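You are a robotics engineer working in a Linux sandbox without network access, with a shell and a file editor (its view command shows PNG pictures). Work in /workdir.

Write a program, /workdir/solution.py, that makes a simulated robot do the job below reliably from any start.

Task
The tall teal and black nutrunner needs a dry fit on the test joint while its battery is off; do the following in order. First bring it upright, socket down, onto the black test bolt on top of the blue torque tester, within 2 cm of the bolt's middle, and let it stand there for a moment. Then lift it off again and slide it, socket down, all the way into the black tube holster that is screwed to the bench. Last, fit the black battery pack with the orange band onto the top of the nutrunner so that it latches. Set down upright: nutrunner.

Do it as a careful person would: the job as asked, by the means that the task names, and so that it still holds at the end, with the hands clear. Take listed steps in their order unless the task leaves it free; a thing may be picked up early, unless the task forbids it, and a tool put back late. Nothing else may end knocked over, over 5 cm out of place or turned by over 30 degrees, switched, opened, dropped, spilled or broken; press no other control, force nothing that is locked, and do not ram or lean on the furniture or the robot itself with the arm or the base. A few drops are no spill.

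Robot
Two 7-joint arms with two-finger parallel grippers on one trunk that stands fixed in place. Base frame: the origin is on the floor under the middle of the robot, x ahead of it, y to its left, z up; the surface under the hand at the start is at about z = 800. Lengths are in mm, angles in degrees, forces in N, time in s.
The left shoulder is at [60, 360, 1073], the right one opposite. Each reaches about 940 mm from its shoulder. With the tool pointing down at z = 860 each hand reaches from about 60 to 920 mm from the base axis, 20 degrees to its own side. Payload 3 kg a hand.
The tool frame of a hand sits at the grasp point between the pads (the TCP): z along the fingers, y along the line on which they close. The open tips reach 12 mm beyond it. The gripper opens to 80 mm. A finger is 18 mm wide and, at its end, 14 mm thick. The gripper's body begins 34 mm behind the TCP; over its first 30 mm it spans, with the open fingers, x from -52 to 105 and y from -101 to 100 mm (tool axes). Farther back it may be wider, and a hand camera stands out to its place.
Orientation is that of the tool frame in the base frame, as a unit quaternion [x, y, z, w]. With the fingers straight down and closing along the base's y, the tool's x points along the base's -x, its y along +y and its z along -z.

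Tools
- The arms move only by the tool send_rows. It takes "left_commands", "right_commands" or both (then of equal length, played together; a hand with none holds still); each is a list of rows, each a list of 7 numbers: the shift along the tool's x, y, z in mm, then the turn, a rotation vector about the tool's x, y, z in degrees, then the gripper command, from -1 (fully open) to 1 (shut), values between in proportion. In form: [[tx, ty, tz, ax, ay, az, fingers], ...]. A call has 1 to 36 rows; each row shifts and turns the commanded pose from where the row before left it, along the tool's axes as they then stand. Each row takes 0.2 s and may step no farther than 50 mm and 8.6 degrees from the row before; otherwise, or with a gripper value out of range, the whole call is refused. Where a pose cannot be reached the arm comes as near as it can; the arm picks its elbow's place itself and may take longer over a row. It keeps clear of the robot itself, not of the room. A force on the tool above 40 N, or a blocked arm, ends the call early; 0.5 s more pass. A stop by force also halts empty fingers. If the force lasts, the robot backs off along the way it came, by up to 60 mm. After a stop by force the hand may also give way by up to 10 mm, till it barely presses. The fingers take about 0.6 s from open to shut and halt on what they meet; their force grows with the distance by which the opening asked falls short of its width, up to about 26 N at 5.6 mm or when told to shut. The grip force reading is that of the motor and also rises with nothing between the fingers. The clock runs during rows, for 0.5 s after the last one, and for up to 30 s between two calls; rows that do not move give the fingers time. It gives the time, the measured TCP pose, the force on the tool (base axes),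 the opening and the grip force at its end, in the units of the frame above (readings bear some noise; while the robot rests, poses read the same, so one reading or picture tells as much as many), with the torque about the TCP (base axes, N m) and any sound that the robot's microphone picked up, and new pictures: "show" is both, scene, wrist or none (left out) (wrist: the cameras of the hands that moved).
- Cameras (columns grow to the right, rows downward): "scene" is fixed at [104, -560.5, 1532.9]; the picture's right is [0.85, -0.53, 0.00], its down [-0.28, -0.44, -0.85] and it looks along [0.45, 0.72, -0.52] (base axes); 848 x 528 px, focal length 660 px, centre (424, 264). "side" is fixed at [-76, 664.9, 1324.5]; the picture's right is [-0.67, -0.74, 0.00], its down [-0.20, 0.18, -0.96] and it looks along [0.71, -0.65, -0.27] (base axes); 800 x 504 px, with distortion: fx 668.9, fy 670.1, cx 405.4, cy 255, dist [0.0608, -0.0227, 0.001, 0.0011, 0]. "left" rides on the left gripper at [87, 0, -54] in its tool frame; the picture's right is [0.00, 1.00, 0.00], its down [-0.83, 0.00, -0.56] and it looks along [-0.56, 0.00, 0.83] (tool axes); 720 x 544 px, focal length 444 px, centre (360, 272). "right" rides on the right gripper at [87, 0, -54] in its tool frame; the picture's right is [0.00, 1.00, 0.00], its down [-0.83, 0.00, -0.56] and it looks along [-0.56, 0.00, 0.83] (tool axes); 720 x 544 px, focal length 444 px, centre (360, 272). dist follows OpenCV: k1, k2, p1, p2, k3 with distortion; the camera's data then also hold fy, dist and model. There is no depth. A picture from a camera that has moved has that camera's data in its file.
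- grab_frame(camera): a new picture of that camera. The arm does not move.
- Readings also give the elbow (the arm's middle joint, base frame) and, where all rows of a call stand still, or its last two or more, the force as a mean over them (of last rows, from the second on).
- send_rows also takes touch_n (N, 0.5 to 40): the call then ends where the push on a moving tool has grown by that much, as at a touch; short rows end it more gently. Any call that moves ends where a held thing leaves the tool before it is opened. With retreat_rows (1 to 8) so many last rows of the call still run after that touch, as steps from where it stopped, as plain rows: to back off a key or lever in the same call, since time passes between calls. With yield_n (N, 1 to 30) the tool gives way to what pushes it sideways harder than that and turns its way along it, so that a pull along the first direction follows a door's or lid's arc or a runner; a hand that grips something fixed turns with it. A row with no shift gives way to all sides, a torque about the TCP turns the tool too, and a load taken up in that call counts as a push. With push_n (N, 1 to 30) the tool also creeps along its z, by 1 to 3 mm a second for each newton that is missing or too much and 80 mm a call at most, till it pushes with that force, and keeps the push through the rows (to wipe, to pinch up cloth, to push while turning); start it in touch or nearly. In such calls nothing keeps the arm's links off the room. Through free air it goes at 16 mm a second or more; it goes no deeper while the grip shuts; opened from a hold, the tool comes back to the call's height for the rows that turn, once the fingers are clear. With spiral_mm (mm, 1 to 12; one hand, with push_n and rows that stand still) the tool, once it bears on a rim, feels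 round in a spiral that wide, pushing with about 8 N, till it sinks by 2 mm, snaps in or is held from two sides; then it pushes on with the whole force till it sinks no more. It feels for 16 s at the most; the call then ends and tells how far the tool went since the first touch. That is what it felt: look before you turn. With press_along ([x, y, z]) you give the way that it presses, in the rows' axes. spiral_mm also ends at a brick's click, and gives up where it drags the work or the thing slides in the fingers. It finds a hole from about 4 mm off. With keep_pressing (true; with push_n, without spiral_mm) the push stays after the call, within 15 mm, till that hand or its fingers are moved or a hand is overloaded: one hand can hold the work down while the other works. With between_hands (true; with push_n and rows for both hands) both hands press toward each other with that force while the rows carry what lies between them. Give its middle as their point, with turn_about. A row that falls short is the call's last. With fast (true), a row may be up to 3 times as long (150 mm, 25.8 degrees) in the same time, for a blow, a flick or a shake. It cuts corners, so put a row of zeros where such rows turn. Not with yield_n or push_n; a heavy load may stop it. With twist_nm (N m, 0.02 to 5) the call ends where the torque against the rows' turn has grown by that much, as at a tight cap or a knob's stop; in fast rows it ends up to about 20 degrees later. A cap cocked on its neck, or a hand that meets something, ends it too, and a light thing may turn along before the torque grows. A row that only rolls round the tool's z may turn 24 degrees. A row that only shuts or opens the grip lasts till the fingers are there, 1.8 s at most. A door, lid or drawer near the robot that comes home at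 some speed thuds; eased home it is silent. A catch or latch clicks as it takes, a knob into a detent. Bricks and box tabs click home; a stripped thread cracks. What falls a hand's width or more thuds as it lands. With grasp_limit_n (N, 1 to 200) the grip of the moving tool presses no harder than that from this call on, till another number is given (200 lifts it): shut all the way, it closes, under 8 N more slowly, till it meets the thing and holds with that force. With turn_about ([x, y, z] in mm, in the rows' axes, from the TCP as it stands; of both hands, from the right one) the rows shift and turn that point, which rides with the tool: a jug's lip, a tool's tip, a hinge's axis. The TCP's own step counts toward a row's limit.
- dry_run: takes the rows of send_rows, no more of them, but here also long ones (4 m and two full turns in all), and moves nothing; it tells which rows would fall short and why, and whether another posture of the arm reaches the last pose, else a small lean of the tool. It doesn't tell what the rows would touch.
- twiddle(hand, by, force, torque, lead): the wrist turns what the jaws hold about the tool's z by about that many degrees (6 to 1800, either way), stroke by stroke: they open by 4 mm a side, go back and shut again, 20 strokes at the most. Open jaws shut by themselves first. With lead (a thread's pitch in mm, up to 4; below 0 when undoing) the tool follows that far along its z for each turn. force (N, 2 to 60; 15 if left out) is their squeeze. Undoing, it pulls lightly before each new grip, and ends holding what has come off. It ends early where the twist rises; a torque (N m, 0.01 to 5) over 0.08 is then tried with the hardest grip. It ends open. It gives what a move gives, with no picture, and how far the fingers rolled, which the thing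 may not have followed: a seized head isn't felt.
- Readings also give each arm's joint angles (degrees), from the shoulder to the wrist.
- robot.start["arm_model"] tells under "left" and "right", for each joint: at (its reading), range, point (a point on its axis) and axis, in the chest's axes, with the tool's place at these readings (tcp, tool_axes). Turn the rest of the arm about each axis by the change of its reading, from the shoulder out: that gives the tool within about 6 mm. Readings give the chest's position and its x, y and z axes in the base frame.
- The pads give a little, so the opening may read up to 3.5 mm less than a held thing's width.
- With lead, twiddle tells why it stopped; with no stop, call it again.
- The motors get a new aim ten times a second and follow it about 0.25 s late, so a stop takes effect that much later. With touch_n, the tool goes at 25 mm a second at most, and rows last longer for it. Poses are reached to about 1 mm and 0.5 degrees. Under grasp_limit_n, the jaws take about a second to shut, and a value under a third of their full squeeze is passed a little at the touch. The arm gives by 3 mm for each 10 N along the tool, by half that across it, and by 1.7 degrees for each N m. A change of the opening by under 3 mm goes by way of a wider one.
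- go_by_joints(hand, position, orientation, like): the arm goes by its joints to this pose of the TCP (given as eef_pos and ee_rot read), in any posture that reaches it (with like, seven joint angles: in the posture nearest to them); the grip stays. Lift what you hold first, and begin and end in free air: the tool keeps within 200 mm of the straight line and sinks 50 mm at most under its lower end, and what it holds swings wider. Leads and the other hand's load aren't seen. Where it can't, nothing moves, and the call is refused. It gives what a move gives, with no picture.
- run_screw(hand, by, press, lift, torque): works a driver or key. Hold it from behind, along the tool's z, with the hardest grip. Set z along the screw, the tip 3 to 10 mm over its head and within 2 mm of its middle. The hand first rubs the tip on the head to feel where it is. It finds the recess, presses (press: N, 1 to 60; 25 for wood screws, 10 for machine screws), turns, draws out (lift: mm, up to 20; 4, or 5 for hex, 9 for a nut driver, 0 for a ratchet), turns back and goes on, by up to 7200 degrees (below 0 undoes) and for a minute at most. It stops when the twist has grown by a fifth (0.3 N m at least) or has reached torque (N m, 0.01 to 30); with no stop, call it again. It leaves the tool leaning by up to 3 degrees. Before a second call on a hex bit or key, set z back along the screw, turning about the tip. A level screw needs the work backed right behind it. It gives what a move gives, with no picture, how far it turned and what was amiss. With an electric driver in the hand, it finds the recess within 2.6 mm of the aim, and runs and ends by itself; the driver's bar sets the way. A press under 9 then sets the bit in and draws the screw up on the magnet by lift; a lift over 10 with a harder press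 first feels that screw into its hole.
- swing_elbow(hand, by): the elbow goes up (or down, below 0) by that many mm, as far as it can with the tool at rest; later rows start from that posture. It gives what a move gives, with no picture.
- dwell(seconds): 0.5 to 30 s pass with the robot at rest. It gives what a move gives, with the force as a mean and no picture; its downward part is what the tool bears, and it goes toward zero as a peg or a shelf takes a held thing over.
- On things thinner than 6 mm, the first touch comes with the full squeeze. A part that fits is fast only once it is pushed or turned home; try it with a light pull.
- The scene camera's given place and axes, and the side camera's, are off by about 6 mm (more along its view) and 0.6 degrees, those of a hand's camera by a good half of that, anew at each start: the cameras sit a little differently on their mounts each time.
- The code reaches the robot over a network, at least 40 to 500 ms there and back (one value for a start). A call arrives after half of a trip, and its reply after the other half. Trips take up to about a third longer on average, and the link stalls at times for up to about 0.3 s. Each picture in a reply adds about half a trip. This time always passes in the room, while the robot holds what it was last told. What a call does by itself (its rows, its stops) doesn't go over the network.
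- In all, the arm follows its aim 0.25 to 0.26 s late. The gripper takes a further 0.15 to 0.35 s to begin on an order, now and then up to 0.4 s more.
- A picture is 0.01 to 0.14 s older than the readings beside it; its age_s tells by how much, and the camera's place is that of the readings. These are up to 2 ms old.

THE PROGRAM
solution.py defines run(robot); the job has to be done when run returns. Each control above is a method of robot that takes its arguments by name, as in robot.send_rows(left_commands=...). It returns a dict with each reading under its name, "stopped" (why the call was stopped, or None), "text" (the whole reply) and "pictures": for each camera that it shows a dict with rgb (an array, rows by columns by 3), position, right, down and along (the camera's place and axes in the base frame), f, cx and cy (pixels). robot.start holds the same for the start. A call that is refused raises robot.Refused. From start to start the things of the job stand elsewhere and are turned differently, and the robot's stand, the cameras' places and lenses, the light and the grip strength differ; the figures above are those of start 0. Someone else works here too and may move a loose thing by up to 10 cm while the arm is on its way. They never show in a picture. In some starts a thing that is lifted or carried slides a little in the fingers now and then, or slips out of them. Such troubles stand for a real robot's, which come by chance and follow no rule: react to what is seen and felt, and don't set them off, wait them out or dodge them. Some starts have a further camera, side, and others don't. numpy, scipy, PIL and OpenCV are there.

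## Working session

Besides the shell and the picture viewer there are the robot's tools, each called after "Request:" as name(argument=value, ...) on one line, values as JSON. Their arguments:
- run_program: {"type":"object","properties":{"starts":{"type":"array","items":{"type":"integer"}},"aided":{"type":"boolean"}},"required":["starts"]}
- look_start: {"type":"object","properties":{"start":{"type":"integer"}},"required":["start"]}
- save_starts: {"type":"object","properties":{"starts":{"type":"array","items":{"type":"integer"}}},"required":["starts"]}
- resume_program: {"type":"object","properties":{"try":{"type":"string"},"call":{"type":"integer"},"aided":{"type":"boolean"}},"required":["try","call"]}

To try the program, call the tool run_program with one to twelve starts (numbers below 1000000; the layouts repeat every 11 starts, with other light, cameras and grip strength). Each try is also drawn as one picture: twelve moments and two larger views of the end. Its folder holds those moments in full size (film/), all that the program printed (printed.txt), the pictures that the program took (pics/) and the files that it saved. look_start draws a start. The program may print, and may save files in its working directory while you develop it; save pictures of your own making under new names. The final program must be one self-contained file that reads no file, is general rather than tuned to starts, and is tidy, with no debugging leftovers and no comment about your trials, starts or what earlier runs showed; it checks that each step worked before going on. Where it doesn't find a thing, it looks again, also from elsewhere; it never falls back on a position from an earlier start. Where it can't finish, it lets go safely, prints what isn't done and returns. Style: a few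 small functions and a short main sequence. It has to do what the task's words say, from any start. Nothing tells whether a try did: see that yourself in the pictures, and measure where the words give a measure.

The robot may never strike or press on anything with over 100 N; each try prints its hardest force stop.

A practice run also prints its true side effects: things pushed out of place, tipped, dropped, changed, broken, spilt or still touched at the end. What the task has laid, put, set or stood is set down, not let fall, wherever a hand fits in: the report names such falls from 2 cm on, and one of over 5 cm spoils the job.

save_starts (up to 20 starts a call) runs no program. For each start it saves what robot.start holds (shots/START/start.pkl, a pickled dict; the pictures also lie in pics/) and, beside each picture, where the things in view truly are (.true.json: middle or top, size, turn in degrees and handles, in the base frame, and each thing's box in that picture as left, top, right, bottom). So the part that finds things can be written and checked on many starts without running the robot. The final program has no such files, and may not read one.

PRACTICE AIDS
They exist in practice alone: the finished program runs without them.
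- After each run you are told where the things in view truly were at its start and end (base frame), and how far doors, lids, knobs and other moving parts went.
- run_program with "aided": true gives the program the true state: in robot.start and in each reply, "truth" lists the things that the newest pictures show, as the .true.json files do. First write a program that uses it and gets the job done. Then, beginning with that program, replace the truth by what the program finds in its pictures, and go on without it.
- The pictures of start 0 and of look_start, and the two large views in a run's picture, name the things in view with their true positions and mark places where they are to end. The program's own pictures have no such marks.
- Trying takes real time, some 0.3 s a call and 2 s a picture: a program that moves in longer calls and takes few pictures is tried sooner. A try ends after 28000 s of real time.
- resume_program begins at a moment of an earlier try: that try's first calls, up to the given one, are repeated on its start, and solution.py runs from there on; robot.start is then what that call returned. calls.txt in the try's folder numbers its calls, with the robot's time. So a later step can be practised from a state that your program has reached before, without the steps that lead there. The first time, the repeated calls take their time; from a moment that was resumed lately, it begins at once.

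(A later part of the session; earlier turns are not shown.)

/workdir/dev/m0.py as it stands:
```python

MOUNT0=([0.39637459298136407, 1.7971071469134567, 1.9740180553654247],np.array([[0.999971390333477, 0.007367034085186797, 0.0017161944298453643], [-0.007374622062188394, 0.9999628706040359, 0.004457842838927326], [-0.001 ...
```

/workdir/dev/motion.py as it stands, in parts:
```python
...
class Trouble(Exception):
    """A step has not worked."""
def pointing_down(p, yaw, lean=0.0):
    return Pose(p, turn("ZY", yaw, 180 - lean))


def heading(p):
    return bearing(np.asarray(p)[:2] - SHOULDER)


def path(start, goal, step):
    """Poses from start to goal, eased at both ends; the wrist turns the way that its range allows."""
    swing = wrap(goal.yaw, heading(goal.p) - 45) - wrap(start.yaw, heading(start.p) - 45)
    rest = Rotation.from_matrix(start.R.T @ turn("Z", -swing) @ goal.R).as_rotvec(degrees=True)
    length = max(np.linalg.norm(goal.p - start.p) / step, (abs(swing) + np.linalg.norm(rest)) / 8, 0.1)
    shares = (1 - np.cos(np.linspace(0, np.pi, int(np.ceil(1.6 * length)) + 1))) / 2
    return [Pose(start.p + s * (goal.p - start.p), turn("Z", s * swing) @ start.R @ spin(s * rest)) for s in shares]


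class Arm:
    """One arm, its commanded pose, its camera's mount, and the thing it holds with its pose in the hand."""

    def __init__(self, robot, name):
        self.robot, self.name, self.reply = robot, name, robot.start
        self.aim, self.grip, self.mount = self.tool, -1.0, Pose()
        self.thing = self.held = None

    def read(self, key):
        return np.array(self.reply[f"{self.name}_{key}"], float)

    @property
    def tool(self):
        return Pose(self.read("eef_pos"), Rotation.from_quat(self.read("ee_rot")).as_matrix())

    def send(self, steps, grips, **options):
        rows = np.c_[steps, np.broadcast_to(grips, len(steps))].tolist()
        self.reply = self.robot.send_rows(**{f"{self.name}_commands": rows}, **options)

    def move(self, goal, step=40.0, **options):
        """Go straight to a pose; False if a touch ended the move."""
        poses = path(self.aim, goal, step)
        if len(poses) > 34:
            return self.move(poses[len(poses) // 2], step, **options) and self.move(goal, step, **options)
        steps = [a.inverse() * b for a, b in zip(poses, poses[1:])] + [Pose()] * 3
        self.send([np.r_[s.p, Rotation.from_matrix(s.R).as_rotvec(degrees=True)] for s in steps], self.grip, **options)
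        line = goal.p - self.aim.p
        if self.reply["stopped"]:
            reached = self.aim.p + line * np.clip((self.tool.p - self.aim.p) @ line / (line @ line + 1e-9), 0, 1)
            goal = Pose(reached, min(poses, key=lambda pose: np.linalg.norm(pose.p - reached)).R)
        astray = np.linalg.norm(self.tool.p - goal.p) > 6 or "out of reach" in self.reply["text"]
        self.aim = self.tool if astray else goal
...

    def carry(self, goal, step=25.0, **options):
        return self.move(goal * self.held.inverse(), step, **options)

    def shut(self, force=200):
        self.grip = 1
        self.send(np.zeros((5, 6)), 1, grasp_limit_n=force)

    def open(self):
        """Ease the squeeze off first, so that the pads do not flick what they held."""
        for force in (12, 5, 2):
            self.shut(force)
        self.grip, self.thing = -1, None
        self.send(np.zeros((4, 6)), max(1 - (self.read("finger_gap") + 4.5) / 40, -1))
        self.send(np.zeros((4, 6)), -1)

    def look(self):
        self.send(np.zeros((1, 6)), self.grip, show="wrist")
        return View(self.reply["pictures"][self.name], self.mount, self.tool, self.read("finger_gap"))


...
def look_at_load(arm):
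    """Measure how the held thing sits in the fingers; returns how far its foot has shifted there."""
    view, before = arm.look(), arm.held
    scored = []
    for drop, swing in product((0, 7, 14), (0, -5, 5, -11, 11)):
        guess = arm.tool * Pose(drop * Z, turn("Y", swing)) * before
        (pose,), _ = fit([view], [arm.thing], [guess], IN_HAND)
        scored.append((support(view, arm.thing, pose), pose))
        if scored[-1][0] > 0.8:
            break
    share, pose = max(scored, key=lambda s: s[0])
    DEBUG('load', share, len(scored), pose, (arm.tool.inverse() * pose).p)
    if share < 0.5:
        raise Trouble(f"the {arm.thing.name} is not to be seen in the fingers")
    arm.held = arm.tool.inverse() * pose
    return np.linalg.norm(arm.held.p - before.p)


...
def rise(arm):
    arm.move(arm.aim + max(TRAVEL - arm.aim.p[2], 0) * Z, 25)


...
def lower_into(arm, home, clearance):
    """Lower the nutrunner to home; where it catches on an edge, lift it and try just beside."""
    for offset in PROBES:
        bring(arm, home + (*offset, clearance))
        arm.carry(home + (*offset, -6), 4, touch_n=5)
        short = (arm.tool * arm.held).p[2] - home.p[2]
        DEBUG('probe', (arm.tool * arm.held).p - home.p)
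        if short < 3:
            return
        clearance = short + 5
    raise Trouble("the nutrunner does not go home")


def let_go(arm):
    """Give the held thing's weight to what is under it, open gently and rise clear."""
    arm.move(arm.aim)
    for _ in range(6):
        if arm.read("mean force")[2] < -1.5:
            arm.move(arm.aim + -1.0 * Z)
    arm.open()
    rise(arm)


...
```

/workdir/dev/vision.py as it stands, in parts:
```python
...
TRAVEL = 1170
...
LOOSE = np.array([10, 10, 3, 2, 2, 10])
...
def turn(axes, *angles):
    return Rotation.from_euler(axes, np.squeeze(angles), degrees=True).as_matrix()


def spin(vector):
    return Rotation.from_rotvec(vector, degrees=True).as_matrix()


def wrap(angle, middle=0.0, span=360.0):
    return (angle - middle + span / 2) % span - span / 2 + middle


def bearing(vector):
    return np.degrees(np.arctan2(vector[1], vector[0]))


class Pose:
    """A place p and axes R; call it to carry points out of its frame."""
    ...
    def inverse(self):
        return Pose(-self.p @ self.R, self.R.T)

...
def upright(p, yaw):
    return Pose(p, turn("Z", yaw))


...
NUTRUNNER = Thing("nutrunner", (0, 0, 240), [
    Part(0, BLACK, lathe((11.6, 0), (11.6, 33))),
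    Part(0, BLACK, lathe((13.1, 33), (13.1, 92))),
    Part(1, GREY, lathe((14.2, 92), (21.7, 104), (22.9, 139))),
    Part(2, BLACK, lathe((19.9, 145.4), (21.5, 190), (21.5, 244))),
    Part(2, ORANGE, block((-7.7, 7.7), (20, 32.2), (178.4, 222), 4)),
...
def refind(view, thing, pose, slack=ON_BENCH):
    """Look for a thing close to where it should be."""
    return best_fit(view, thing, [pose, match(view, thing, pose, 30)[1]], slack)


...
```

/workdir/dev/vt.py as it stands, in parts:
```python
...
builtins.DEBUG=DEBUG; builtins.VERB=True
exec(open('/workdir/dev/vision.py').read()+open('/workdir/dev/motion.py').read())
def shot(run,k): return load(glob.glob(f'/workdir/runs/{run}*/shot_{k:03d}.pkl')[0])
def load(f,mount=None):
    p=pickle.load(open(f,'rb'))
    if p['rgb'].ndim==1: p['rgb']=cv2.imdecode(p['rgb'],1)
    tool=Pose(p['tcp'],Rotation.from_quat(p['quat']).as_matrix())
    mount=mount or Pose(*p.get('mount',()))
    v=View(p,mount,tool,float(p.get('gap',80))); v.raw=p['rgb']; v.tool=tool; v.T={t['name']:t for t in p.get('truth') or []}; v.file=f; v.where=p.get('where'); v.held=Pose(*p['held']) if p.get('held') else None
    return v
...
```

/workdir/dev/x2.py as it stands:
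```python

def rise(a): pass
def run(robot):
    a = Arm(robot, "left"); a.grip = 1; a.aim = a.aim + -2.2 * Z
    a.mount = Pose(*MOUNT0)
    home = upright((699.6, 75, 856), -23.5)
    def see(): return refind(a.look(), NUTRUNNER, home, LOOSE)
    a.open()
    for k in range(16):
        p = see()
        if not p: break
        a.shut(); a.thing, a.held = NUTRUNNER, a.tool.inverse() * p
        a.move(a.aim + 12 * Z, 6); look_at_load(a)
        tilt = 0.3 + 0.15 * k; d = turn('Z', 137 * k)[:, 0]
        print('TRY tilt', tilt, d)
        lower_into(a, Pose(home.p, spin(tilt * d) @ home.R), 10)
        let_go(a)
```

Request:
resume_program(try="017_start0", call=28, aided=true)

```text
start 0: the program ran to its end; ended at 167 s after 46 calls; force stops 0; side effects: nutrunner is still touched; picture: runs/019_start0/film.png
truly, at the start (base frame, mm): cordless nutrunner middle [418.0, 140.0, 940.0], turned -103.0 degrees; torque tester middle [680.0, 75.0, 826.0], turned -90.0 degrees; tool holster top [720.0, 220.0, 812.0], turned -90.0 degrees; direction switch middle [405.0, 113.0, 1062.0], slid to 0.0 (shut 0.0, open 12.0); nutrunner trigger middle [444.0, 134.0, 1000.0], slid to -0.0 (shut 0.0, open 6.0); pallet switch middle [675.0, 405.0, 882.0], turned to 0.0 degrees (shut 0.0, open 90.0)
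truly, at the end (base frame, mm): cordless nutrunner middle [701.0, 76.0, 995.0], turned -24.0 degrees; torque tester middle [680.0, 75.0, 826.0], turned -90.0 degrees; tool holster top [720.0, 220.0, 812.0], turned -90.0 degrees; nutrunner trigger middle [712.0, 101.0, 1055.0], slid to -0.0 (shut 0.0, open 6.0); scanner trigger middle [815.0, 52.0, 834.0], slid to -0.0 (shut 0.0, open 4.0); flange bolt middle [715.0, -45.0, 826.0], turned 48.0 degrees; flange bolt middle [680.0, -45.0, 826.0], turned -21.0 degrees; flange bolt middle [645.0, -45.0, 826.0], turned -90.0 degrees; barcode scanner middle [803.0, 44.0, 821.0], turned -90.0 degrees; flange bolt middle [715.0, -90.0, 826.0], turned 71.0 degrees; flange bolt middle [680.0, -90.0, 826.0], turned 2.0 degrees; flange bolt middle [645.0, -90.0, 826.0], turned -67.0 degrees; bolt tray middle [680.0, -90.0, 818.0], turned -90.0 degrees; flange bolt middle [680.0, -135.0, 826.0], turned 25.0 degrees; flange bolt middle [645.0, -135.0, 826.0], turned -44.0 degrees; emergency stop button middle [770.0, 390.0, 898.0], slid to 0.0 (shut 0.0, open 8.0)
truly, parts that move: direction switch slides from 0 (shut) to 12 (open) mm: 0 at the start, 0 to 0 on the way, 0 at the end; nutrunner trigger slides from 0 (shut) to 6 (open) mm: -0 at the start, -0 to -0 on the way, -0 at the end; pallet switch turns from 0 (shut) to 90 (open) degrees: 0 at the start, 0 to 0 on the way, 0 at the end; scanner trigger slides from 0 (shut) to 4 (open) mm: -0 at the start, -0 to -0 on the way, -0 at the end; emergency stop button slides from 0 (shut) to 8 (open) mm: 0 at the start, 0 to 0 on the way, 0 at the end
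                                                                                                                                                                                                                                                                                                                                                                                                                                                                                                                                                                                                                                                                                                                                                                                                                                                                                                                                                                                                                                                                                                                                                                                                                                                                                                                                                                                                                                                                                                                                                                                                                                                                                                                                                                                                                                                                                                                                                                                                                                                                                                                                                                                                                                                                                                                                                                                                                                                                                                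                                            CRASH Trouble('the hand did not get where it was sent')
```

```bash
cd /workdir; grep -E "TRY|probe|fit nut|heard" runs/019*/printed.txt | cut -c1-200
```

```text
      fit nutrunner 0.81 0.75 [700.5  74.9 856.5] yaw -23.4 tilt 0.1
TRY tilt 0.3 [1. 0. 0.]
      probe [-0.1  2.2  6.6]
      probe [-0.4  1.8  6.5]
      probe [-0.8  1.6  6.4]
      probe [-0.7  0.2  0.5]
      fit nutrunner 0.82 0.75 [699.4  75.3 856.4] yaw -23.4 tilt 0.1
TRY tilt 0.44999999999999996 [-0.7  0.7  0. ]
      probe [0.9 3.1 6.3]
```

```bash
cd /workdir; cat runs/019*/printed.txt | cut -c1-330 | head -64
```

```text
t 88.5 open/shut [ 702.2   76.4 1122.3] yaw -24 F [ 0.6 -0.5 -0.2] M [-0.04, -0.06, -0.01] gap 65.7 12.9  
t 90.3 open/shut [ 702.2   76.4 1122.3] yaw -24 F [ 0.3 -0.3 -0.1] M [-0.05, -0.03, 0.0] gap 65.7 4.8  
t 92.0 open/shut [ 702.2   76.4 1122.3] yaw -24 F [ 0.3 -0.2  0.1] M [0.02, 0.01, 0.0] gap 65.7 2.9  
t 95.8 open [ 702.1   76.3 1122.3] yaw -24 F [-0.1 -0.1 -0.2] M [0.0, 0.04, 0.02] gap 70.7 0.1  
t 97.6 open [ 702.2   76.3 1122.3] yaw -24 F [-0.2  0.1  0.3] M [0.0, -0.03, 0.0] gap 79.5 0.0  
   LOOK 0 t 98.6 see | cor [701.0, 75.0, 995.0] -24.0 0
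      fit nutrunner 0.81 0.75 [700.5  74.9 856.5] yaw -23.4 tilt 0.1
t 101.0 shut [ 702.1   76.2 1122.3] yaw -24 F [ 0.  -0.1  0.1] M [-0.01, -0.01, 0.0] gap 65.5 26.0  
t 103.2 move [ 702.9   76.5 1131.7] yaw -24 F [-0.1 -0.1 -8.6] M [-0.01, 0.01, -0.01] gap 65.5 27.0  
   LOOK 1 t 104.2 look_at_load | cor [701.0, 75.0, 1004.0] -24.0 0
      load 0.81 1 [701.4  75.1 865.8] yaw -23.5 tilt 0.0 [ 27.4  -1.9 264.6]
TRY tilt 0.3 [1. 0. 0.]
t 105.9 lower_into/bring/carry/move [ 701.4   74.8 1131.8] yaw -24 F [-0.2 -0.  -8.3] M [0.0, 0.0, -0.02] gap 65.5 26.3  
   LOOK 2 t 106.9 lower_into/bring/look_at_load | cor [700.0, 75.0, 1004.0] -24.0 1
      load 0.81 1 [699.1  76.6 866. ] yaw -23.5 tilt 0.7 [ 27.2  -2.2 264.4]
t 108.7 lower_into/bring/carry/move [ 701.4   74.8 1131.8] yaw -24 F [ 0.  -0.  -8.6] M [0.0, -0.02, 0.04] gap 65.5 26.1  
t 110.4 lower_into/carry/move [ 701.8   75.4 1128.4] yaw -24 F [ 0.2 -0.4 -6.5] M [0.03, 0.07, -0.02] gap 65.5 26.2 STOP ['stopped in row 5 (left hand): touch']
      probe [-0.1  2.2  6.6]
t 112.0 lower_into/bring/carry/move [ 701.8   74.2 1133.1] yaw -24 F [-0.   0.  -8.2] M [-0.05, -0.01, 0.04] gap 65.6 25.8  
   LOOK 3 t 113.0 lower_into/bring/look_at_load | cor [700.0, 74.0, 1006.0] -24.0 1
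      load 0.81 1 [699.4  76.1 867.3] yaw -23.5 tilt 0.7 [ 27.3  -2.2 264.4]
t 114.8 lower_into/bring/carry/move [ 701.8   74.2 1133.1] yaw -24 F [-0.1  0.1 -8.5] M [0.01, -0.03, 0.0] gap 65.6 26.1  
t 116.6 lower_into/carry/move [ 701.6   74.9 1128.3] yaw -24 F [ 0.5  0.2 -8.5] M [-0.01, -0.03, 0.0] gap 65.6 26.4 STOP ['stopped in row 5 (left hand): touch']
      probe [-0.4  1.8  6.5]
t 118.2 lower_into/bring/carry/move [ 701.    75.4 1132.7] yaw -24 F [ 0.   0.  -8.2] M [0.02, 0.02, -0.02] gap 65.6 25.9  
   LOOK 4 t 119.1 lower_into/bring/look_at_load | cor [699.0, 76.0, 1005.0] -24.0 1
      load 0.81 1 [698.4  77.5 866.8] yaw -23.5 tilt 0.8 [ 27.5  -2.2 264.5]
t 120.9 lower_into/bring/carry/move [ 701.    75.4 1132.7] yaw -24 F [ 0.  -0.2 -8.6] M [-0.02, 0.0, 0.03] gap 65.6 25.9  
t 122.6 lower_into/carry/move [ 701.4   74.6 1128.3] yaw -24 F [ 0.1  0.2 -6.6] M [0.07, 0.0, 0.01] gap 65.6 25.8 STOP ['stopped in row 5 (left hand): touch']
      probe [-0.8  1.6  6.4]
t 124.2 lower_into/bring/carry/move [ 701.7   73.5 1133.3] yaw -24 F [ 0.1  0.1 -8.1] M [-0.03, 0.0, 0.02] gap 65.6 26.2  
   LOOK 5 t 125.2 lower_into/bring/look_at_load | cor [700.0, 74.0, 1006.0] -24.0 1
      load 0.80 1 [699.   75.5 867.4] yaw -23.4 tilt 0.8 [ 27.6  -2.2 264.5]
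t 126.9 lower_into/bring/carry/move [ 701.7   73.5 1133.3] yaw -24 F [ 0.   0.  -8.3] M [-0.03, 0.03, 0.0] gap 65.6 26.1  
t 129.1 lower_into/carry/move [ 702.3   73.6 1122.4] yaw -24 F [ 0.2  0.1 -7.8] M [-0.06, -0.03, 0.0] gap 65.6 25.6 STOP ['stopped in row 7 (left hand): touch']
      probe [-0.7  0.2  0.5]
t 130.7 let_go/move [ 702.3   73.6 1122.6] yaw -24 F [ 0.2 -0.3 -8.3] M [-0.01, -0.02, -0.04] gap 65.6 25.8  
t 132.2 let_go/move [ 702.    73.9 1122.4] yaw -24 F [-0.1 -0.4 -4.9] M [-0.05, -0.04, 0.02] gap 65.6 26.3  
t 133.8 let_go/move [ 702.1   73.8 1122.4] yaw -24 F [-0.1 -0.4 -1.6] M [-0.07, -0.01, -0.04] gap 65.6 26.0  
t 135.4 let_go/move [ 702.    73.8 1122.4] yaw -24 F [ 0.1 -0.   2.2] M [-0.06, -0.01, -0.04] gap 65.6 25.8  
t 137.1 let_go/open/shut [ 701.9   73.9 1122.4] yaw -24 F [ 0.2 -0.   2.7] M [-0.03, 0.03, -0.01] gap 65.6 12.6  
t 138.9 let_go/open/shut [ 701.8   74.  1122.4] yaw -24 F [-0.   0.2  2.8] M [0.01, -0.03, -0.03] gap 65.6 5.0  
t 140.7 let_go/open/shut [ 701.8   74.1 1122.4] yaw -24 F [0.1 0.1 2.7] M [0.0, 0.01, -0.01] gap 65.6 2.4  
t 144.1 let_go/open [ 701.8   74.1 1122.7] yaw -24 F [ 0.2  0.1 -0.1] M [0.01, 0.0, 0.01] gap 69.8 0.0  
t 146.1 let_go/open [ 701.8   74.1 1122.7] yaw -24 F [-0.1  0.2 -0. ] M [0.01, 0.01, -0.02] gap 79.5 0.0  
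   LOOK 6 t 147.0 see | cor [700.0, 75.0, 995.0] -24.0 0
      fit nutrunner 0.82 0.75 [699.4  75.3 856.4] yaw -23.4 tilt 0.1
t 149.5 shut [ 701.8   74.  1122.6] yaw -24 F [0.1 0.  0.1] M [0.0, 0.0, 0.02] gap 65.6 26.2  
t 151.6 move [ 702.3   74.1 1127.5] yaw -24 F [-0.  -0.1 -8.1] M [-0.01, -0.02, 0.01] gap 65.6 26.1  
   LOOK 7 t 152.6 look_at_load | cor [700.0, 74.0, 1000.0] -24.0 0
      load 0.81 1 [700.1  74.9 861.1] yaw -23.5 tilt 0.4 [ 28.1  -2.2 264.9]
TRY tilt 0.44999999999999996 [-0.7  0.7  0. ]
t 154.5 lower_into/bring/carry/move [ 705.    77.5 1128.6] yaw -24 F [ 0.1  0.2 -8.2] M [0.06, 0.07, 0.0] gap 65.6 25.9  
   LOOK 8 t 155.4 lower_into/bring/look_at_load | cor [701.0, 77.0, 1001.0] -24.0 1
      load 0.79 15 [699.7  77.9 862.4] yaw -23.4 tilt 0.5 [ 27.8  -1.6 264.8]
t 157.6 lower_into/bring/carry/move [ 705.3   77.5 1128.8] yaw -24 F [-0.3  0.  -8.3] M [0.01, -0.02, -0.04] gap 65.6 25.8  
t 159.5 lower_into/carry/move [ 705.1   77.3 1128.6] yaw -24 F [-1.4  0.  -0.7] M [0.05, -0.04, 0.02] gap 65.6 26.0 STOP ['stopped in row 5 (left hand): touch']
      probe [0.9 3.1 6.3]
t 161.0 lower_into/bring/carry/move [ 705.8   76.5 1131. ] yaw -24 F [ 0.1  0.3 -8.3] M [0.0, -0.04, -0.02] gap 65.6 26.2  
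   LOOK 9 t 162.0 lower_into/bring/look_at_load | cor [701.0, 75.0, 1003.0] -24.0 1
      load 0.80 1 [699.8  74.7 864.8] yaw -23.4 tilt 0.7 [ 28.   -2.3 264.9]
t 163.8 lower_into/bring/carry/move [ 705.7   77.7 1131.2] yaw -24 F [-0.3 -0.1 -8.3] M [0.02, -0.02, -0.01] gap 65.6 25.8  
t 166.5 lower_into/carry/move [ 705.    76.6 1122.7] yaw -24 F [-0.3 -0.1  2.8] M [0.02, 0.03, -0.02] gap 65.6 26.3  
Traceback (most recent call last):
```

```bash
cd /workdir; python - <<'E'
import cv2
a=cv2.imread('runs/017_start0/film.png')[800:900,330:640]
b=cv2.imread('runs/017_start3/film.png')[600:]
import numpy as np
a=cv2.resize(a,(1280,413),interpolation=cv2.INTER_CUBIC)
cv2.imwrite('pics/a.png',np.vstack([a,b]))
E
grep -l -i goal shots/0/pics/* start0/pics/* 2>/dev/null; python -c "
import json,glob
for f in glob.glob('/workdir/shots/0/pics/*scene.true.json'):
    for t in json.load(open(f)): 
        if 'goal' in str(t) or 'end' in str(t): print(t)
"
```

```text
(no output)
```

View /workdir/pics/a.png

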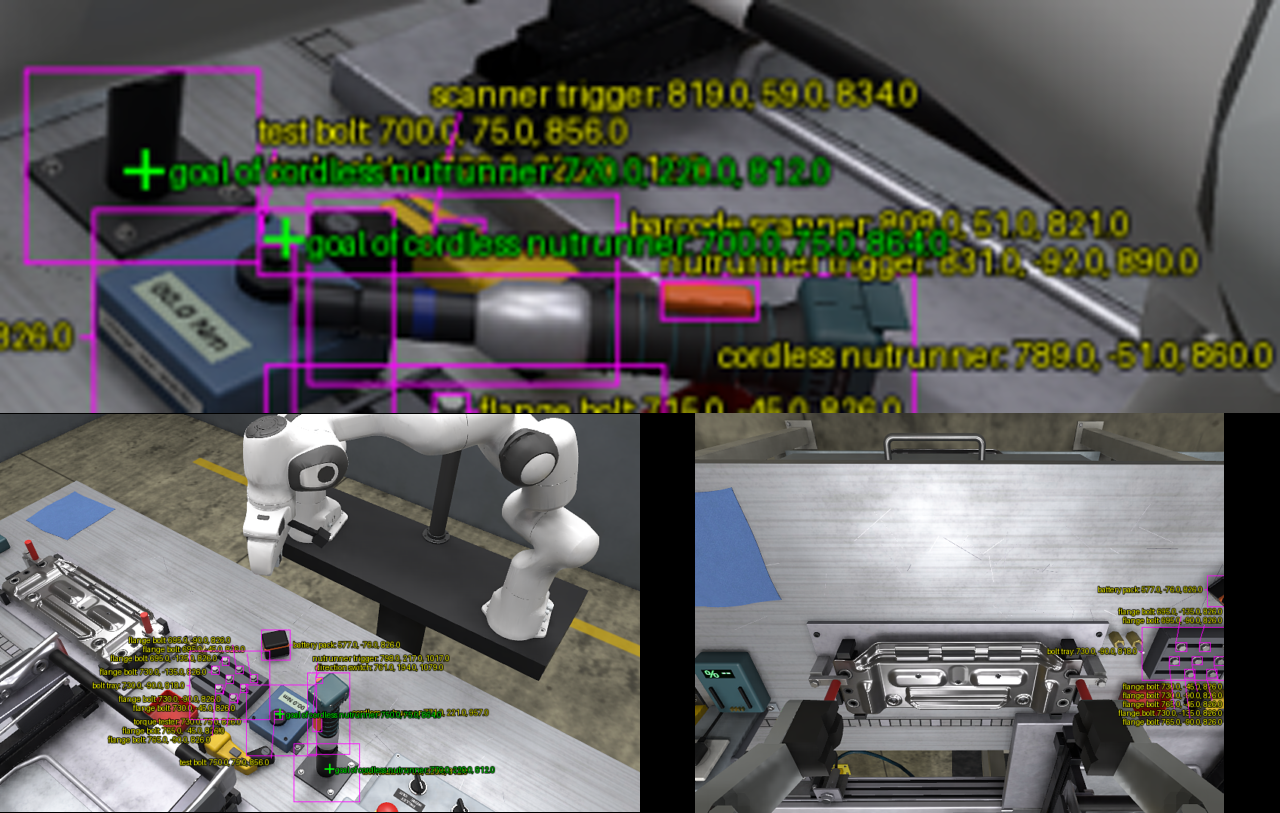

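```bash
cd /workdir/dev; python - <<'E'
s=open('motion.py').read()
a=s.index('def path('); b=s.index('    def carry(')
s=s[:a]+'''def path(start, goal, step):
    """Poses from start to goal, long steps eased at both ends; the wrist turns the way that its range allows."""
    swing = wrap(goal.yaw, heading(goal.p) - 45) - wrap(start.yaw, heading(start.p) - 45)
    rest = Rotation.from_matrix(start.R.T @ turn("Z", -swing) @ goal.R).as_rotvec(degrees=True)
    length = max(np.linalg.norm(goal.p - start.p) / step, (abs(swing) + np.linalg.norm(rest)) / 8.2)
    ramp = [0.15, 0.4, 0.7] if step > 5 else []
    shares = np.cumsum([0, *ramp, *[1] * max(int(length + 1 - 2 * sum(ramp)), 1), *ramp[::-1]])
    return [Pose(start.p + s * (goal.p - start.p), turn("Z", s * swing) @ start.R @ spin(s * rest))
            for s in shares / shares[-1]]


class Arm:
    """One arm, the mount of its camera, and the thing it holds with that thing's pose in the hand."""

    def __init__(self, robot, name):
        self.robot, self.name, self.reply = robot, name, robot.start
        self.grip, self.mount = -1.0, Pose()
        self.thing = self.held = None

    def read(self, key):
        return np.array(self.reply[f"{self.name}_{key}"], float)

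    @property
    def tool(self):
        return Pose(self.read("eef_pos"), Rotation.from_quat(self.read("ee_rot")).as_matrix())

    @property
    def load(self):
        return self.tool * self.held

    def send(self, steps, grip, **options):
        rows = [[*map(float, step), float(grip)] for step in steps]
        self.reply = self.robot.send_rows(**{f"{self.name}_commands": rows}, **options)
        if self.thing and self.read("finger_gap") < 20:
            lost, self.thing = self.thing, None
            raise Trouble(f"the {lost.name} slipped out of the fingers")

    def move(self, goal, step=40.0, **options):
        """Go straight to a pose; False if a touch that the options ask for ended the move."""
        poses = path(self.tool, goal, step)
        if len(poses) > 35:
            return self.move(poses[len(poses) // 2], step, **options) and self.move(goal, step, **options)
        steps = [a.inverse() * b for a, b in zip(poses, poses[1:])] + [Pose()] * 2
        self.send([np.r_[s.p, Rotation.from_matrix(s.R).as_rotvec(degrees=True)] for s in steps], self.grip, **options)
        if "out of reach" in self.reply["text"] or self.reply["stopped"] and not options:
            raise Trouble("the hand did not get where it was sent")
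        return not self.reply["stopped"]

    def shift(self, by, step=25.0, **options):
        return self.move(self.tool + by, step, **options)

'''+s[b:]
s=s.replace("arm.move(arm.aim + max(TRAVEL - arm.aim.p[2], 0) * Z, 25)","arm.shift(max(TRAVEL - arm.tool.p[2], 0) * Z)")
s=s.replace("arm.move(arm.aim + ","arm.shift(").replace("arm.move(arm.aim)","arm.shift(0 * Z)").replace("arm.aim","arm.tool").replace("(arm.tool * arm.held)","arm.load")
s=s.replace("arm.carry(home + (*offset, -6), 4, touch_n=5)","arm.shift(-(clearance + 6) * Z, 3, touch_n=5)")
open('motion.py','w').write(s)
s=open('x2.py').read().replace("; a.aim = a.aim + -2.2 * Z","").replace("a.move(a.aim + 12 * Z, 6)","a.shift(20*Z, 6)")
open('x2.py','w').write(s)
E
cat vision.py motion.py m0.py x2.py tail.py > ../solution.py
```

```text
(no output)
```

Request:
resume_program(try="017_start0", call=28, aided=true)

```text
start 0: the program ran to its end; ended at 184 s after 47 calls; force stops 0; side effects: none; picture: runs/020_start0/film.png
truly, at the start (base frame, mm): cordless nutrunner middle [418.0, 140.0, 940.0], turned -103.0 degrees; torque tester middle [680.0, 75.0, 826.0], turned -90.0 degrees; tool holster top [720.0, 220.0, 812.0], turned -90.0 degrees; direction switch middle [405.0, 113.0, 1062.0], slid to 0.0 (shut 0.0, open 12.0); nutrunner trigger middle [444.0, 134.0, 1000.0], slid to -0.0 (shut 0.0, open 6.0); pallet switch middle [675.0, 405.0, 882.0], turned to 0.0 degrees (shut 0.0, open 90.0)
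truly, at the end (base frame, mm): cordless nutrunner middle [510.0, 134.0, 842.0], turned -114.0 degrees; torque tester middle [680.0, 75.0, 826.0], turned -90.0 degrees; tool holster top [720.0, 220.0, 812.0], turned -90.0 degrees; test bolt middle [700.0, 75.0, 856.0], turned to 0.1 degrees (shut 0.0, open 790.0); scanner trigger middle [815.0, 52.0, 834.0], slid to -0.0 (shut 0.0, open 4.0); flange bolt middle [680.0, -45.0, 826.0], turned -21.0 degrees; flange bolt middle [715.0, -45.0, 826.0], turned 48.0 degrees; flange bolt middle [645.0, -45.0, 826.0], turned -90.0 degrees; barcode scanner middle [803.0, 44.0, 821.0], turned -90.0 degrees; flange bolt middle [680.0, -90.0, 826.0], turned 2.0 degrees; flange bolt middle [715.0, -90.0, 826.0], turned 71.0 degrees; flange bolt middle [645.0, -90.0, 826.0], turned -67.0 degrees; bolt tray middle [680.0, -90.0, 818.0], turned -90.0 degrees; nutrunner trigger middle [453.0, 158.0, 864.0], slid to -0.0 (shut 0.0, open 6.0); flange bolt middle [680.0, -135.0, 826.0], turned 25.0 degrees; flange bolt middle [645.0, -135.0, 826.0], turned -44.0 degrees
truly, parts that move: direction switch slides from 0 (shut) to 12 (open) mm: 0 at the start, 0 to 0 on the way, 0 at the end; nutrunner trigger slides from 0 (shut) to 6 (open) mm: -0 at the start, -0 to -0 on the way, -0 at the end; pallet switch turns from 0 (shut) to 90 (open) degrees: 0 at the start, 0 to 0 on the way, 0 at the end; scanner trigger slides from 0 (shut) to 4 (open) mm: -0 at the start, -0 to -0 on the way, -0 at the end; emergency stop button slides from 0 (shut) to 8 (open) mm: 0 at the start, 0 to 0 on the way, 0 at the end; test bolt turns from 0 (shut) to 790 (open) degrees: 0 at the start, 0 to 0.1 on the way, 0.1 at the end
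                                                                                                                                                                                                                                                                                                                                                                                                                                                                                                                                                                                                                                                                                                                                                                                                                                                                                                                                                                                                                                                                                                                                                                                                                                                                                                                                                                                                                                                                                                                                                                                                                                                                                                                                                                                                                                                                                                                                                                                                                                                                                                                                                                                                                                                                                                                                                                                                                                                                                                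                                                                                           RETURNED
```

```bash
cd /workdir; grep -E "TRY|probe|fit nut|heard" runs/020*/printed.txt | cut -c1-200; grep -n "140.8 s" runs/017_start3/calls.txt
```

```text
      fit nutrunner 0.81 0.75 [700.5  74.9 856.5] yaw -23.4 tilt 0.1
TRY tilt 0.3 [1. 0. 0.]
      probe [0.3 1.2 6.5]
      probe [-0.2  1.2  6.5]
      probe [-0.5  0.1  0.6]
      fit nutrunner 0.84 0.75 [698.7  75.  856.1] yaw -23.3 tilt 3.0
TRY tilt 0.44999999999999996 [-0.7  0.7  0. ]
      probe [ 0.3 -1.2 -0.2]
      fit nutrunner 0.23 0.28 [707.   70.7 857.5] yaw -16.6 tilt 2.1
61:61 140.8 s send_rows
```

```bash
cd /workdir; cat runs/020*/printed.txt | cut -c1-200 | sed -n 24,70p
```

```text
      probe [-0.2  1.2  6.5]
t 123.2 lower_into/bring/carry/move [ 701.4   75.4 1132.9] yaw -24 F [ 0.2  0.3 -8.8] M [0.0, 0.0, 0.01] gap 65.6 25.7  
   LOOK 4 t 124.2 lower_into/bring/look_at_load | cor [700.0, 75.0, 1006.0] -24.0 0
      load 0.81 1 [699.6  75.2 867.5] yaw -23.6 tilt 0.2 [ 26.9  -1.9 264.2]
t 127.0 lower_into/bring/carry/move [ 700.4   75.1 1133.4] yaw -24 F [ 0.1  0.1 -8.6] M [0.0, -0.01, 0.01] gap 65.6 26.3  
t 129.0 lower_into/shift/move [ 700.3   74.9 1122.1] yaw -24 F [ 0.6  0.4 -7.2] M [0.01, -0.14, -0.01] gap 65.6 26.5 STOP ['stopped in row 6 (left hand): touch']
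      probe [-0.5  0.1  0.6]
t 131.6 let_go/shift/move [ 700.3   75.  1122.2] yaw -24 F [ 0.2 -0.1 -8.6] M [0.01, -0.03, 0.0] gap 65.6 25.9  
t 134.2 let_go/shift/move [ 700.3   75.3 1122.1] yaw -24 F [ 0.2  0.1 -6.6] M [0.01, -0.07, 0.01] gap 65.6 26.2  
t 136.8 let_go/shift/move [ 700.5   75.2 1122. ] yaw -24 F [-0.1  0.1 -1. ] M [-0.03, 0.01, 0.02] gap 65.6 26.5  
t 138.6 let_go/open/shut [ 700.5   75.3 1122. ] yaw -24 F [-0.   0.2 -0. ] M [0.02, -0.03, 0.0] gap 65.6 12.9  
t 140.4 let_go/open/shut [ 700.5   75.3 1122. ] yaw -24 F [-0.3  0.2  0. ] M [0.01, 0.0, -0.01] gap 65.6 4.9  
t 142.1 let_go/open/shut [ 700.5   75.3 1122. ] yaw -24 F [ 0.1  0.2 -0. ] M [-0.01, 0.0, -0.04] gap 65.6 2.7  
t 144.6 let_go/open [ 700.4   75.3 1122.1] yaw -24 F [-0.   0.1  0. ] M [-0.01, 0.01, -0.04] gap 70.4 0.0  
t 146.3 let_go/open [ 700.3   75.3 1122.1] yaw -24 F [-0.1 -0.3 -0.1] M [0.02, 0.03, 0.0] gap 79.6 0.4  
   LOOK 5 t 147.3 see | cor [703.0, 69.0, 995.0] -24.0 3
      fit nutrunner 0.84 0.75 [698.7  75.  856.1] yaw -23.3 tilt 3.0
t 149.9 shut [ 700.3   75.2 1122.3] yaw -24 F [0.  0.  0.1] M [0.03, -0.01, 0.0] gap 65.6 25.7  
t 152.5 shift/move [ 699.9   74.9 1140.9] yaw -24 F [-0.1  0.1 -8.6] M [0.06, 0.07, -0.01] gap 65.6 26.4  
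   LOOK 6 t 153.5 look_at_load | cor [704.0, 72.0, 1014.0] -23.0 3
      load 0.84 1 [698.1  75.1 874.8] yaw -23.3 tilt 2.7 [ 26.5  -1.4 264.8]
TRY tilt 0.44999999999999996 [-0.7  0.7  0. ]
t 156.2 lower_into/bring/carry/move [ 691.9   83.5 1131.4] yaw -24 F [-0.1 -0.2 -8.6] M [0.05, 0.06, 0.0] gap 65.6 26.0  
   LOOK 7 t 157.3 lower_into/bring/look_at_load | cor [701.0, 77.0, 1004.0] -23.0 0
      load 0.84 1 [700.2  77.1 865.2] yaw -23.4 tilt 0.2 [ 27.4  -1.7 265. ]
t 160.0 lower_into/bring/carry/move [ 691.9   81.9 1132.4] yaw -24 F [-0.1  0.1 -8.2] M [0.04, 0.05, -0.01] gap 65.6 26.4  
t 162.1 lower_into/shift/move [ 692.4   82.2 1122. ] yaw -24 F [ 0.4  0.1 -7.7] M [0.06, 0.09, 0.01] gap 65.6 26.0 STOP ['stopped in row 7 (left hand): touch']
      probe [ 0.3 -1.2 -0.2]
t 164.7 let_go/shift/move [ 692.5   82.1 1122.2] yaw -24 F [ 0.   0.  -8.5] M [0.05, 0.12, 0.03] gap 65.6 26.3  
t 167.2 let_go/shift/move [ 692.7   82.1 1122. ] yaw -24 F [-0.2 -0.1 -6.7] M [0.05, 0.04, -0.03] gap 65.6 25.8  
t 169.8 let_go/shift/move [ 692.3   82.4 1122. ] yaw -24 F [-0.1 -0.2 -3.6] M [0.01, 0.02, 0.0] gap 65.6 25.8  
t 172.4 let_go/shift/move [ 692.4   82.4 1122. ] yaw -24 F [ 0.2 -0.1 -0.6] M [0.02, 0.04, 0.0] gap 65.6 26.2  
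t 174.2 let_go/open/shut [ 692.4   82.3 1122. ] yaw -24 F [ 0.1 -0.3  0. ] M [0.02, 0.01, -0.02] gap 65.6 12.8  
t 175.9 let_go/open/shut [ 692.4   82.3 1122. ] yaw -24 F [ 0. -0. -0.] M [0.03, -0.01, 0.02] gap 65.6 5.1  
t 177.7 let_go/open/shut [ 692.4   82.3 1122. ] yaw -24 F [-0.1  0.   0. ] M [0.03, -0.01, -0.01] gap 65.6 2.4  
t 181.0 let_go/open [ 692.4   82.5 1123.8] yaw -24 F [ 0.  -0.1 -0.1] M [-0.02, -0.01, 0.03] gap 68.9 0.4  
t 183.0 let_go/open [ 692.4   82.4 1123.8] yaw -24 F [-0.1  0.1  0.1] M [0.03, 0.0, 0.0] gap 79.8 0.0  
   LOOK 8 t 184.0 see | cor [510.0, 134.0, 842.0] -114.0 95
      fit nutrunner 0.23 0.28 [707.   70.7 857.5] yaw -16.6 tilt 2.1
                                                                                                                                                                                                        
```

```bash
cd /workdir/dev; cat > x2.py <<'E'

def rise(a): pass
def run(robot):
    a = Arm(robot, "left"); a.grip = 1
    a.mount = Pose(*MOUNT0)
    home = upright((699.6, 75, 856), -23.5)
    def see(): return refind(a.look(), NUTRUNNER, home, LOOSE)
    r = Arm(robot, "right")
    g = pointing_down((700, 75, 977), 50, 90)
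    r.move(g * Pose(-150 * Z) + 30 * Z); print(r.reply['right_joint angles'], r.reply['right_elbow'])
    r.move(g * Pose(-50 * Z)); r.look()
    r.move(g * Pose(-2 * Z), 5, touch_n=3); print(r.reply['right_joint angles'], r.reply['right_elbow'])
    r.grip = 1 - 54 / 40; r.shift(0 * Z); r.look(); see()
    robot.grab_frame(camera='side')
E
cat vision.py motion.py m0.py x2.py tail.py > ../solution.py
```

```text
(no output)
```

Request:
resume_program(try="017_start0", call=28, aided=true)

```text
start 0: the program ran to its end; ended at 106 s after 8 calls; force stops 0; side effects: nutrunner is still touched; picture: runs/021_start0/film.png
truly, at the start (base frame, mm): cordless nutrunner middle [418.0, 140.0, 940.0], turned -103.0 degrees; torque tester middle [680.0, 75.0, 826.0], turned -90.0 degrees; tool holster top [720.0, 220.0, 812.0], turned -90.0 degrees; direction switch middle [405.0, 113.0, 1062.0], slid to 0.0 (shut 0.0, open 12.0); nutrunner trigger middle [444.0, 134.0, 1000.0], slid to -0.0 (shut 0.0, open 6.0); pallet switch middle [675.0, 405.0, 882.0], turned to 0.0 degrees (shut 0.0, open 90.0)
truly, at the end (base frame, mm): cordless nutrunner middle [701.0, 75.0, 995.0], turned -24.0 degrees; torque tester middle [680.0, 75.0, 826.0], turned -90.0 degrees; tool holster top [720.0, 220.0, 812.0], turned -90.0 degrees; nutrunner trigger middle [712.0, 100.0, 1055.0], slid to -0.0 (shut 0.0, open 6.0); scanner trigger middle [815.0, 52.0, 834.0], slid to -0.0 (shut 0.0, open 4.0); flange bolt middle [715.0, -45.0, 826.0], turned 48.0 degrees; flange bolt middle [680.0, -45.0, 826.0], turned -21.0 degrees; flange bolt middle [645.0, -45.0, 826.0], turned -90.0 degrees; barcode scanner middle [803.0, 44.0, 821.0], turned -90.0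 degrees; flange bolt middle [715.0, -90.0, 826.0], turned 71.0 degrees; flange bolt middle [680.0, -90.0, 826.0], turned 2.0 degrees; flange bolt middle [645.0, -90.0, 826.0], turned -67.0 degrees; bolt tray middle [680.0, -90.0, 818.0], turned -90.0 degrees; flange bolt middle [680.0, -135.0, 826.0], turned 25.0 degrees; flange bolt middle [645.0, -135.0, 826.0], turned -44.0 degrees; scrap dish middle [820.0, -140.0, 815.0], turned -88.0 degrees
truly, parts that move: direction switch slides from 0 (shut) to 12 (open) mm: 0 at the start, 0 to 0.2 on the way, 0.2 at the end; nutrunner trigger slides from 0 (shut) to 6 (open) mm: -0 at the start, -0 to -0 on the way, -0 at the end; pallet switch turns from 0 (shut) to 90 (open) degrees: 0 at the start, 0 to 0 on the way, 0 at the end; scanner trigger slides from 0 (shut) to 4 (open) mm: -0 at the start, -0 to -0 on the way, -0 at the end; emergency stop button slides from 0 (shut) to 8 (open) mm: 0 at the start, 0 to 0 on the way, 0 at the end
                                                                                                                                                                                                                                                                                                                                                                                                                                                                                                                                                                                                                                                                                                                                                                                                                                                                                                                                                                                                                                                                                                                                                                                                                                                                                                                                                                                                                                             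                                                                                                                                                                                                                                                                                                                                                                                                                                                                                                                                                                                                                                                                                                                                                                                                                                                                                                                                                                                                                                                                                                                                              RETURNED
```

```bash
cd /workdir; cat runs/021*/printed.txt | cut -c1-400; ls runs/021*/pics
```

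```text
t 93.3 move [ 603.7  -40.3 1005.5] yaw 50 F [ 0.  -0.2  0.1] M [0.01, 0.0, 0.01] gap 79.8 0.0  
[-5.9, 14.6, 30.4, 133.2, 148.3, 56.7, -169.5] [213.3, -335.8, 1359.1]
t 95.9 move [668.6  36.3 977.7] yaw 50 F [ 0.1  0.2 -0. ] M [0.0, 0.02, -0.05] gap 79.8 0.0  
   LOOK 0 t 96.9  | cor [701.0, 75.0, 995.0] -24.0 0
t 100.3 move [698.   73.7 977.4] yaw 50 F [-0.1  0.  -0.2] M [-0.02, 0.01, -0.02] gap 79.8 0.0  
[6.7, 38.0, 27.5, 101.7, 150.7, 44.1, -175.8] [303.2, -293.6, 1278.6]
t 103.5 shift/move [698.5  74.5 977.7] yaw 50 F [ 0.   0.  -0.1] M [-0.01, -0.01, 0.01] gap 54.0 0.0  
   LOOK 1 t 104.5  | cor [701.0, 75.0, 995.0] -24.0 0
   LOOK 2 t 105.6 see | cor [701.0, 75.0, 995.0] -24.0 0
      fit nutrunner 0.73 0.73 [700.7  74.8 856.3] yaw -23.9 tilt 0.1
                                                                                                                                                                                                                                                                                                                                                                                                                
044_right.json
044_right.png
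048_right.json
048_right.png
049_left.json
049_left.png
051_side.json
051_side.png
```

```bash
cd /workdir; python - <<'E'
import cv2,glob,numpy as np
I=[cv2.resize(cv2.imread(f),(720,500)) for f in sorted(glob.glob('runs/021_start0/pics/*.png'))]
cv2.imwrite('pics/a.png',np.vstack([np.hstack(I[:2]),np.hstack(I[2:])]))
E
tail -3 runs/021*/calls.txt
```

```text
34 104.5 s send_rows
35 105.6 s send_rows
36 106.2 s grab_frame
```

View /workdir/pics/a.png

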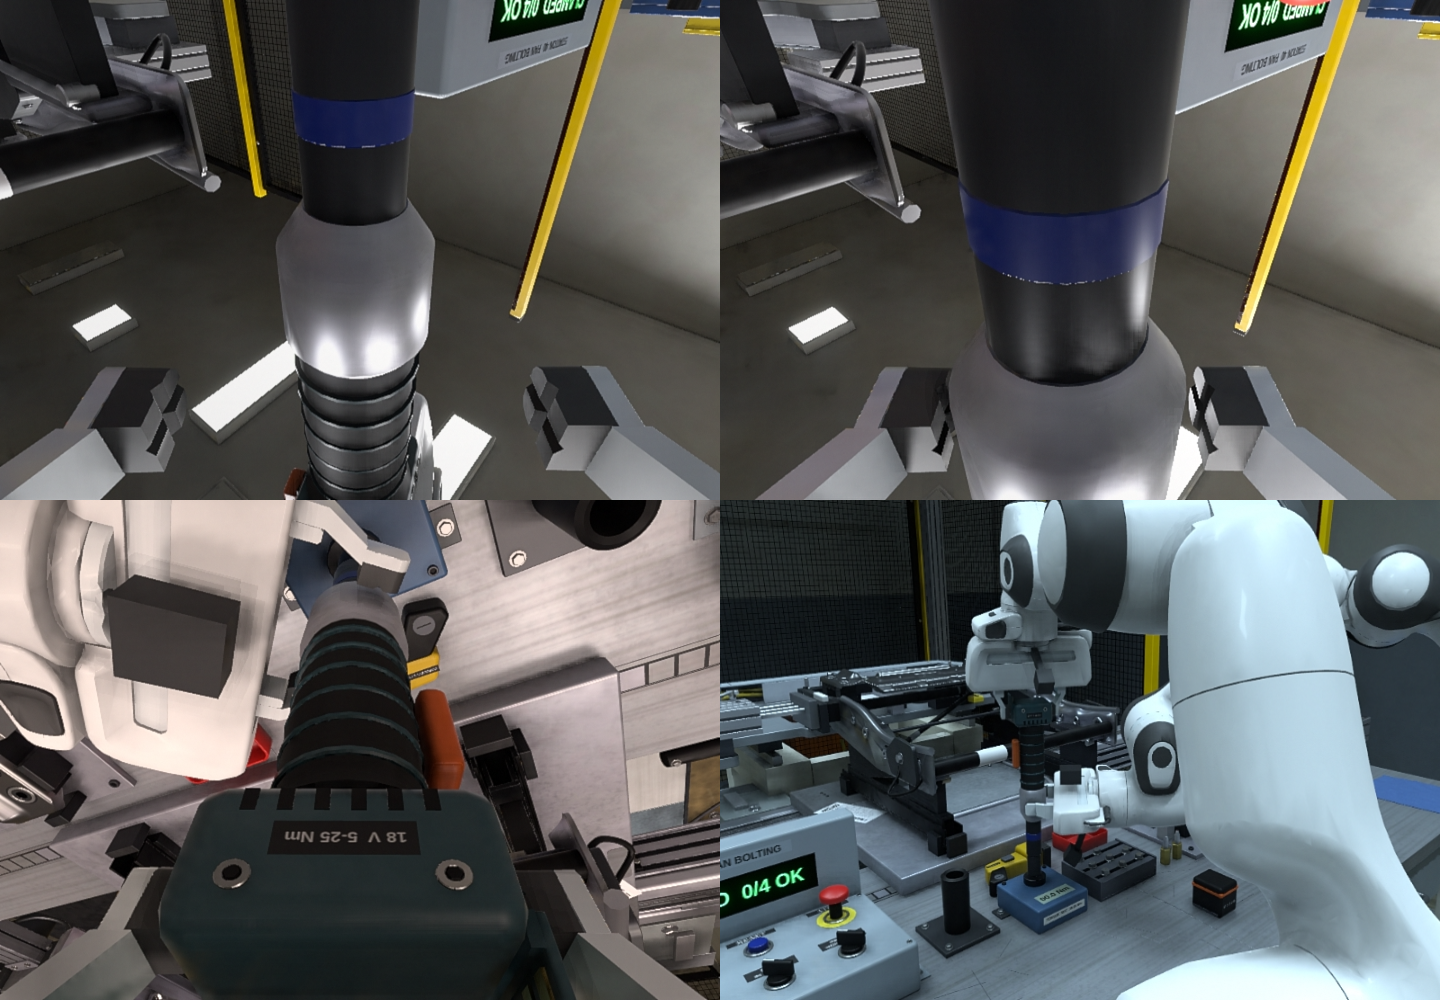

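```bash
cd /workdir/dev; python - <<'E'
import pickle
s=pickle.load(open('/workdir/shots/0/start.pkl','rb'))
m=s['arm_model']; print(m['right'])
E
cat > x2.py <<'E'

def rise(a): pass
def run(robot):
    a = Arm(robot, "left"); a.grip = 1
    a.mount = Pose(*MOUNT0)
    home = upright((699.6, 75, 856), -23.5)
    def see(): return refind(a.look(), NUTRUNNER, home, LOOSE)
    r = Arm(robot, "right")
    def cage(w): r.send(np.zeros((3,6)), 1 - w / 40)
    rng = np.random.default_rng(0)
    cage(80); p = see()
    for k in range(22):
        a.thing, a.held = NUTRUNNER, a.tool.inverse() * p
        a.shift(11 * Z, 6); look_at_load(a)
        lower_into(a, home + np.r_[rng.normal(0, .3, 2), 0], 10)
        a.shift(0 * Z)
        for _ in range(6):
            if a.read("mean force")[2] < -1.5: a.shift(-1.0 * Z, 3)
        for f in (12, 5, 2): a.shut(f)
        p0 = see(); cage(56)
        a.grip, a.thing = -1, None
        a.send(np.zeros((4, 6)), -.75); a.send(np.zeros((8, 6)), -1)
        p = see()
        print('RES foot', np.round(p0.p - home.p, 2).tolist(), 'head', p0.R[:2, 2] * 267, 'yaw %.1f' % p0.yaw, '-> foot', p.p - home.p, 'head', p.R[:2, 2] * 267, 'tilt %.1f' % p.tilt, 'dir %.0f' % bearing(p.R[:, 2]))
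        a.shut(); cage(80); p = see()
E
cat vision.py motion.py m0.py x2.py tail.py > ../solution.py
```

```text
{'at': [18.13, -13.96, 9.26, 97.89, 2.23, 95.89, 27.37], 'range': [[-164.0, 164.0], [-99.0, 99.0], [-164.0, 164.0], [6.0, 174.0], [-164.0, 164.0], [-33.0, 179.0], [-209.0, 119.0]], 'point': [[60.0, -360.0, 0.0], [60.0, -360.0, 0.0], [-12.4, -383.7, 306.7], [58.5, -346.5, 326.3], [388.8, -172.0, 447.7], [388.8, -172.0, 447.7], [467.0, -131.6, 340.7]], 'axis': [[0.0, 0.0, 1.0], [-0.3111, 0.9504, 0.0], [-0.2292, -0.075, 0.9705], [-0.4555, 0.8894, -0.0388], [0.8835, 0.457, 0.1025], [-0.4594, 0.8882, 0.0], [-0.0001, -0.0001, -1.0]], 'slides': [False, False, False, False, False, False, False], 'tcp': [467.0, -131.6, 240.7], 'tool_axes': [[-1.0, 0.0003, 0.0001], [0.0003, 1.0, -0.0001], [-0.0001, -0.0001, -1.0]]}
```

Request:
resume_program(try="021_start0", call=35, aided=true)

```text
start 0: the program ran to its end; ended at 468 s after 186 calls; force stops 0; side effects: nutrunner is still touched; picture: runs/022_start0/film.png
truly, at the start (base frame, mm): cordless nutrunner middle [418.0, 140.0, 940.0], turned -103.0 degrees; torque tester middle [680.0, 75.0, 826.0], turned -90.0 degrees; tool holster top [720.0, 220.0, 812.0], turned -90.0 degrees; direction switch middle [405.0, 113.0, 1062.0], slid to 0.0 (shut 0.0, open 12.0); nutrunner trigger middle [444.0, 134.0, 1000.0], slid to -0.0 (shut 0.0, open 6.0); pallet switch middle [675.0, 405.0, 882.0], turned to 0.0 degrees (shut 0.0, open 90.0)
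truly, at the end (base frame, mm): cordless nutrunner middle [698.0, 76.0, 1004.0], turned -25.0 degrees; torque tester middle [680.0, 75.0, 826.0], turned -90.0 degrees; tool holster top [720.0, 220.0, 812.0], turned -90.0 degrees; nutrunner trigger middle [709.0, 100.0, 1064.0], slid to -0.0 (shut 0.0, open 6.0); scanner trigger middle [815.0, 52.0, 834.0], slid to -0.0 (shut 0.0, open 4.0); flange bolt middle [715.0, -45.0, 826.0], turned 48.0 degrees; flange bolt middle [680.0, -45.0, 826.0], turned -21.0 degrees; flange bolt middle [645.0, -45.0, 826.0], turned -90.0 degrees; barcode scanner middle [803.0, 44.0, 821.0], turned -90.0 degrees; flange bolt middle [715.0, -90.0, 826.0], turned 71.0 degrees; flange bolt middle [680.0, -90.0, 826.0], turned 2.0 degrees; flange bolt middle [645.0, -90.0, 826.0], turned -67.0 degrees; bolt tray middle [680.0, -90.0, 818.0], turned -90.0 degrees; flange bolt middle [680.0, -135.0, 826.0], turned 25.0 degrees; flange bolt middle [645.0, -135.0, 826.0], turned -44.0 degrees; scrap dish middle [820.0, -140.0, 815.0], turned -88.0 degrees
truly, parts that move: direction switch slides from 0 (shut) to 12 (open) mm: 0 at the start, 0 to 0 on the way, 0 at the end; nutrunner trigger slides from 0 (shut) to 6 (open) mm: -0 at the start, -0 to -0 on the way, -0 at the end; pallet switch turns from 0 (shut) to 90 (open) degrees: 0 at the start, 0 to 0 on the way, 0 at the end; scanner trigger slides from 0 (shut) to 4 (open) mm: -0 at the start, -0 to -0 on the way, -0 at the end; emergency stop button slides from 0 (shut) to 8 (open) mm: 0 at the start, 0 to 0 on the way, 0 at the end; test bolt turns from 0 (shut) to 790 (open) degrees: 0.1 at the start, 0.1 to 0.1 on the way, 0.1 at the end
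                                                                                                                                                                                                                                                                                                                                                                                                                                                                                                                                                                                                                                                                                                                                                                                                                                                                                                                                                                                                                                                                                                                                                                                                                                                                                                                                                                                                                                                                                                                                                                                                                                                                                                                                                                                                                                                                                                                                                                                                                                                                                                                                                                                                                                                                                                                                                                                                                                                                                                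                                        CRASH Trouble('the nutrunner keeps sliding in the fingers')
```

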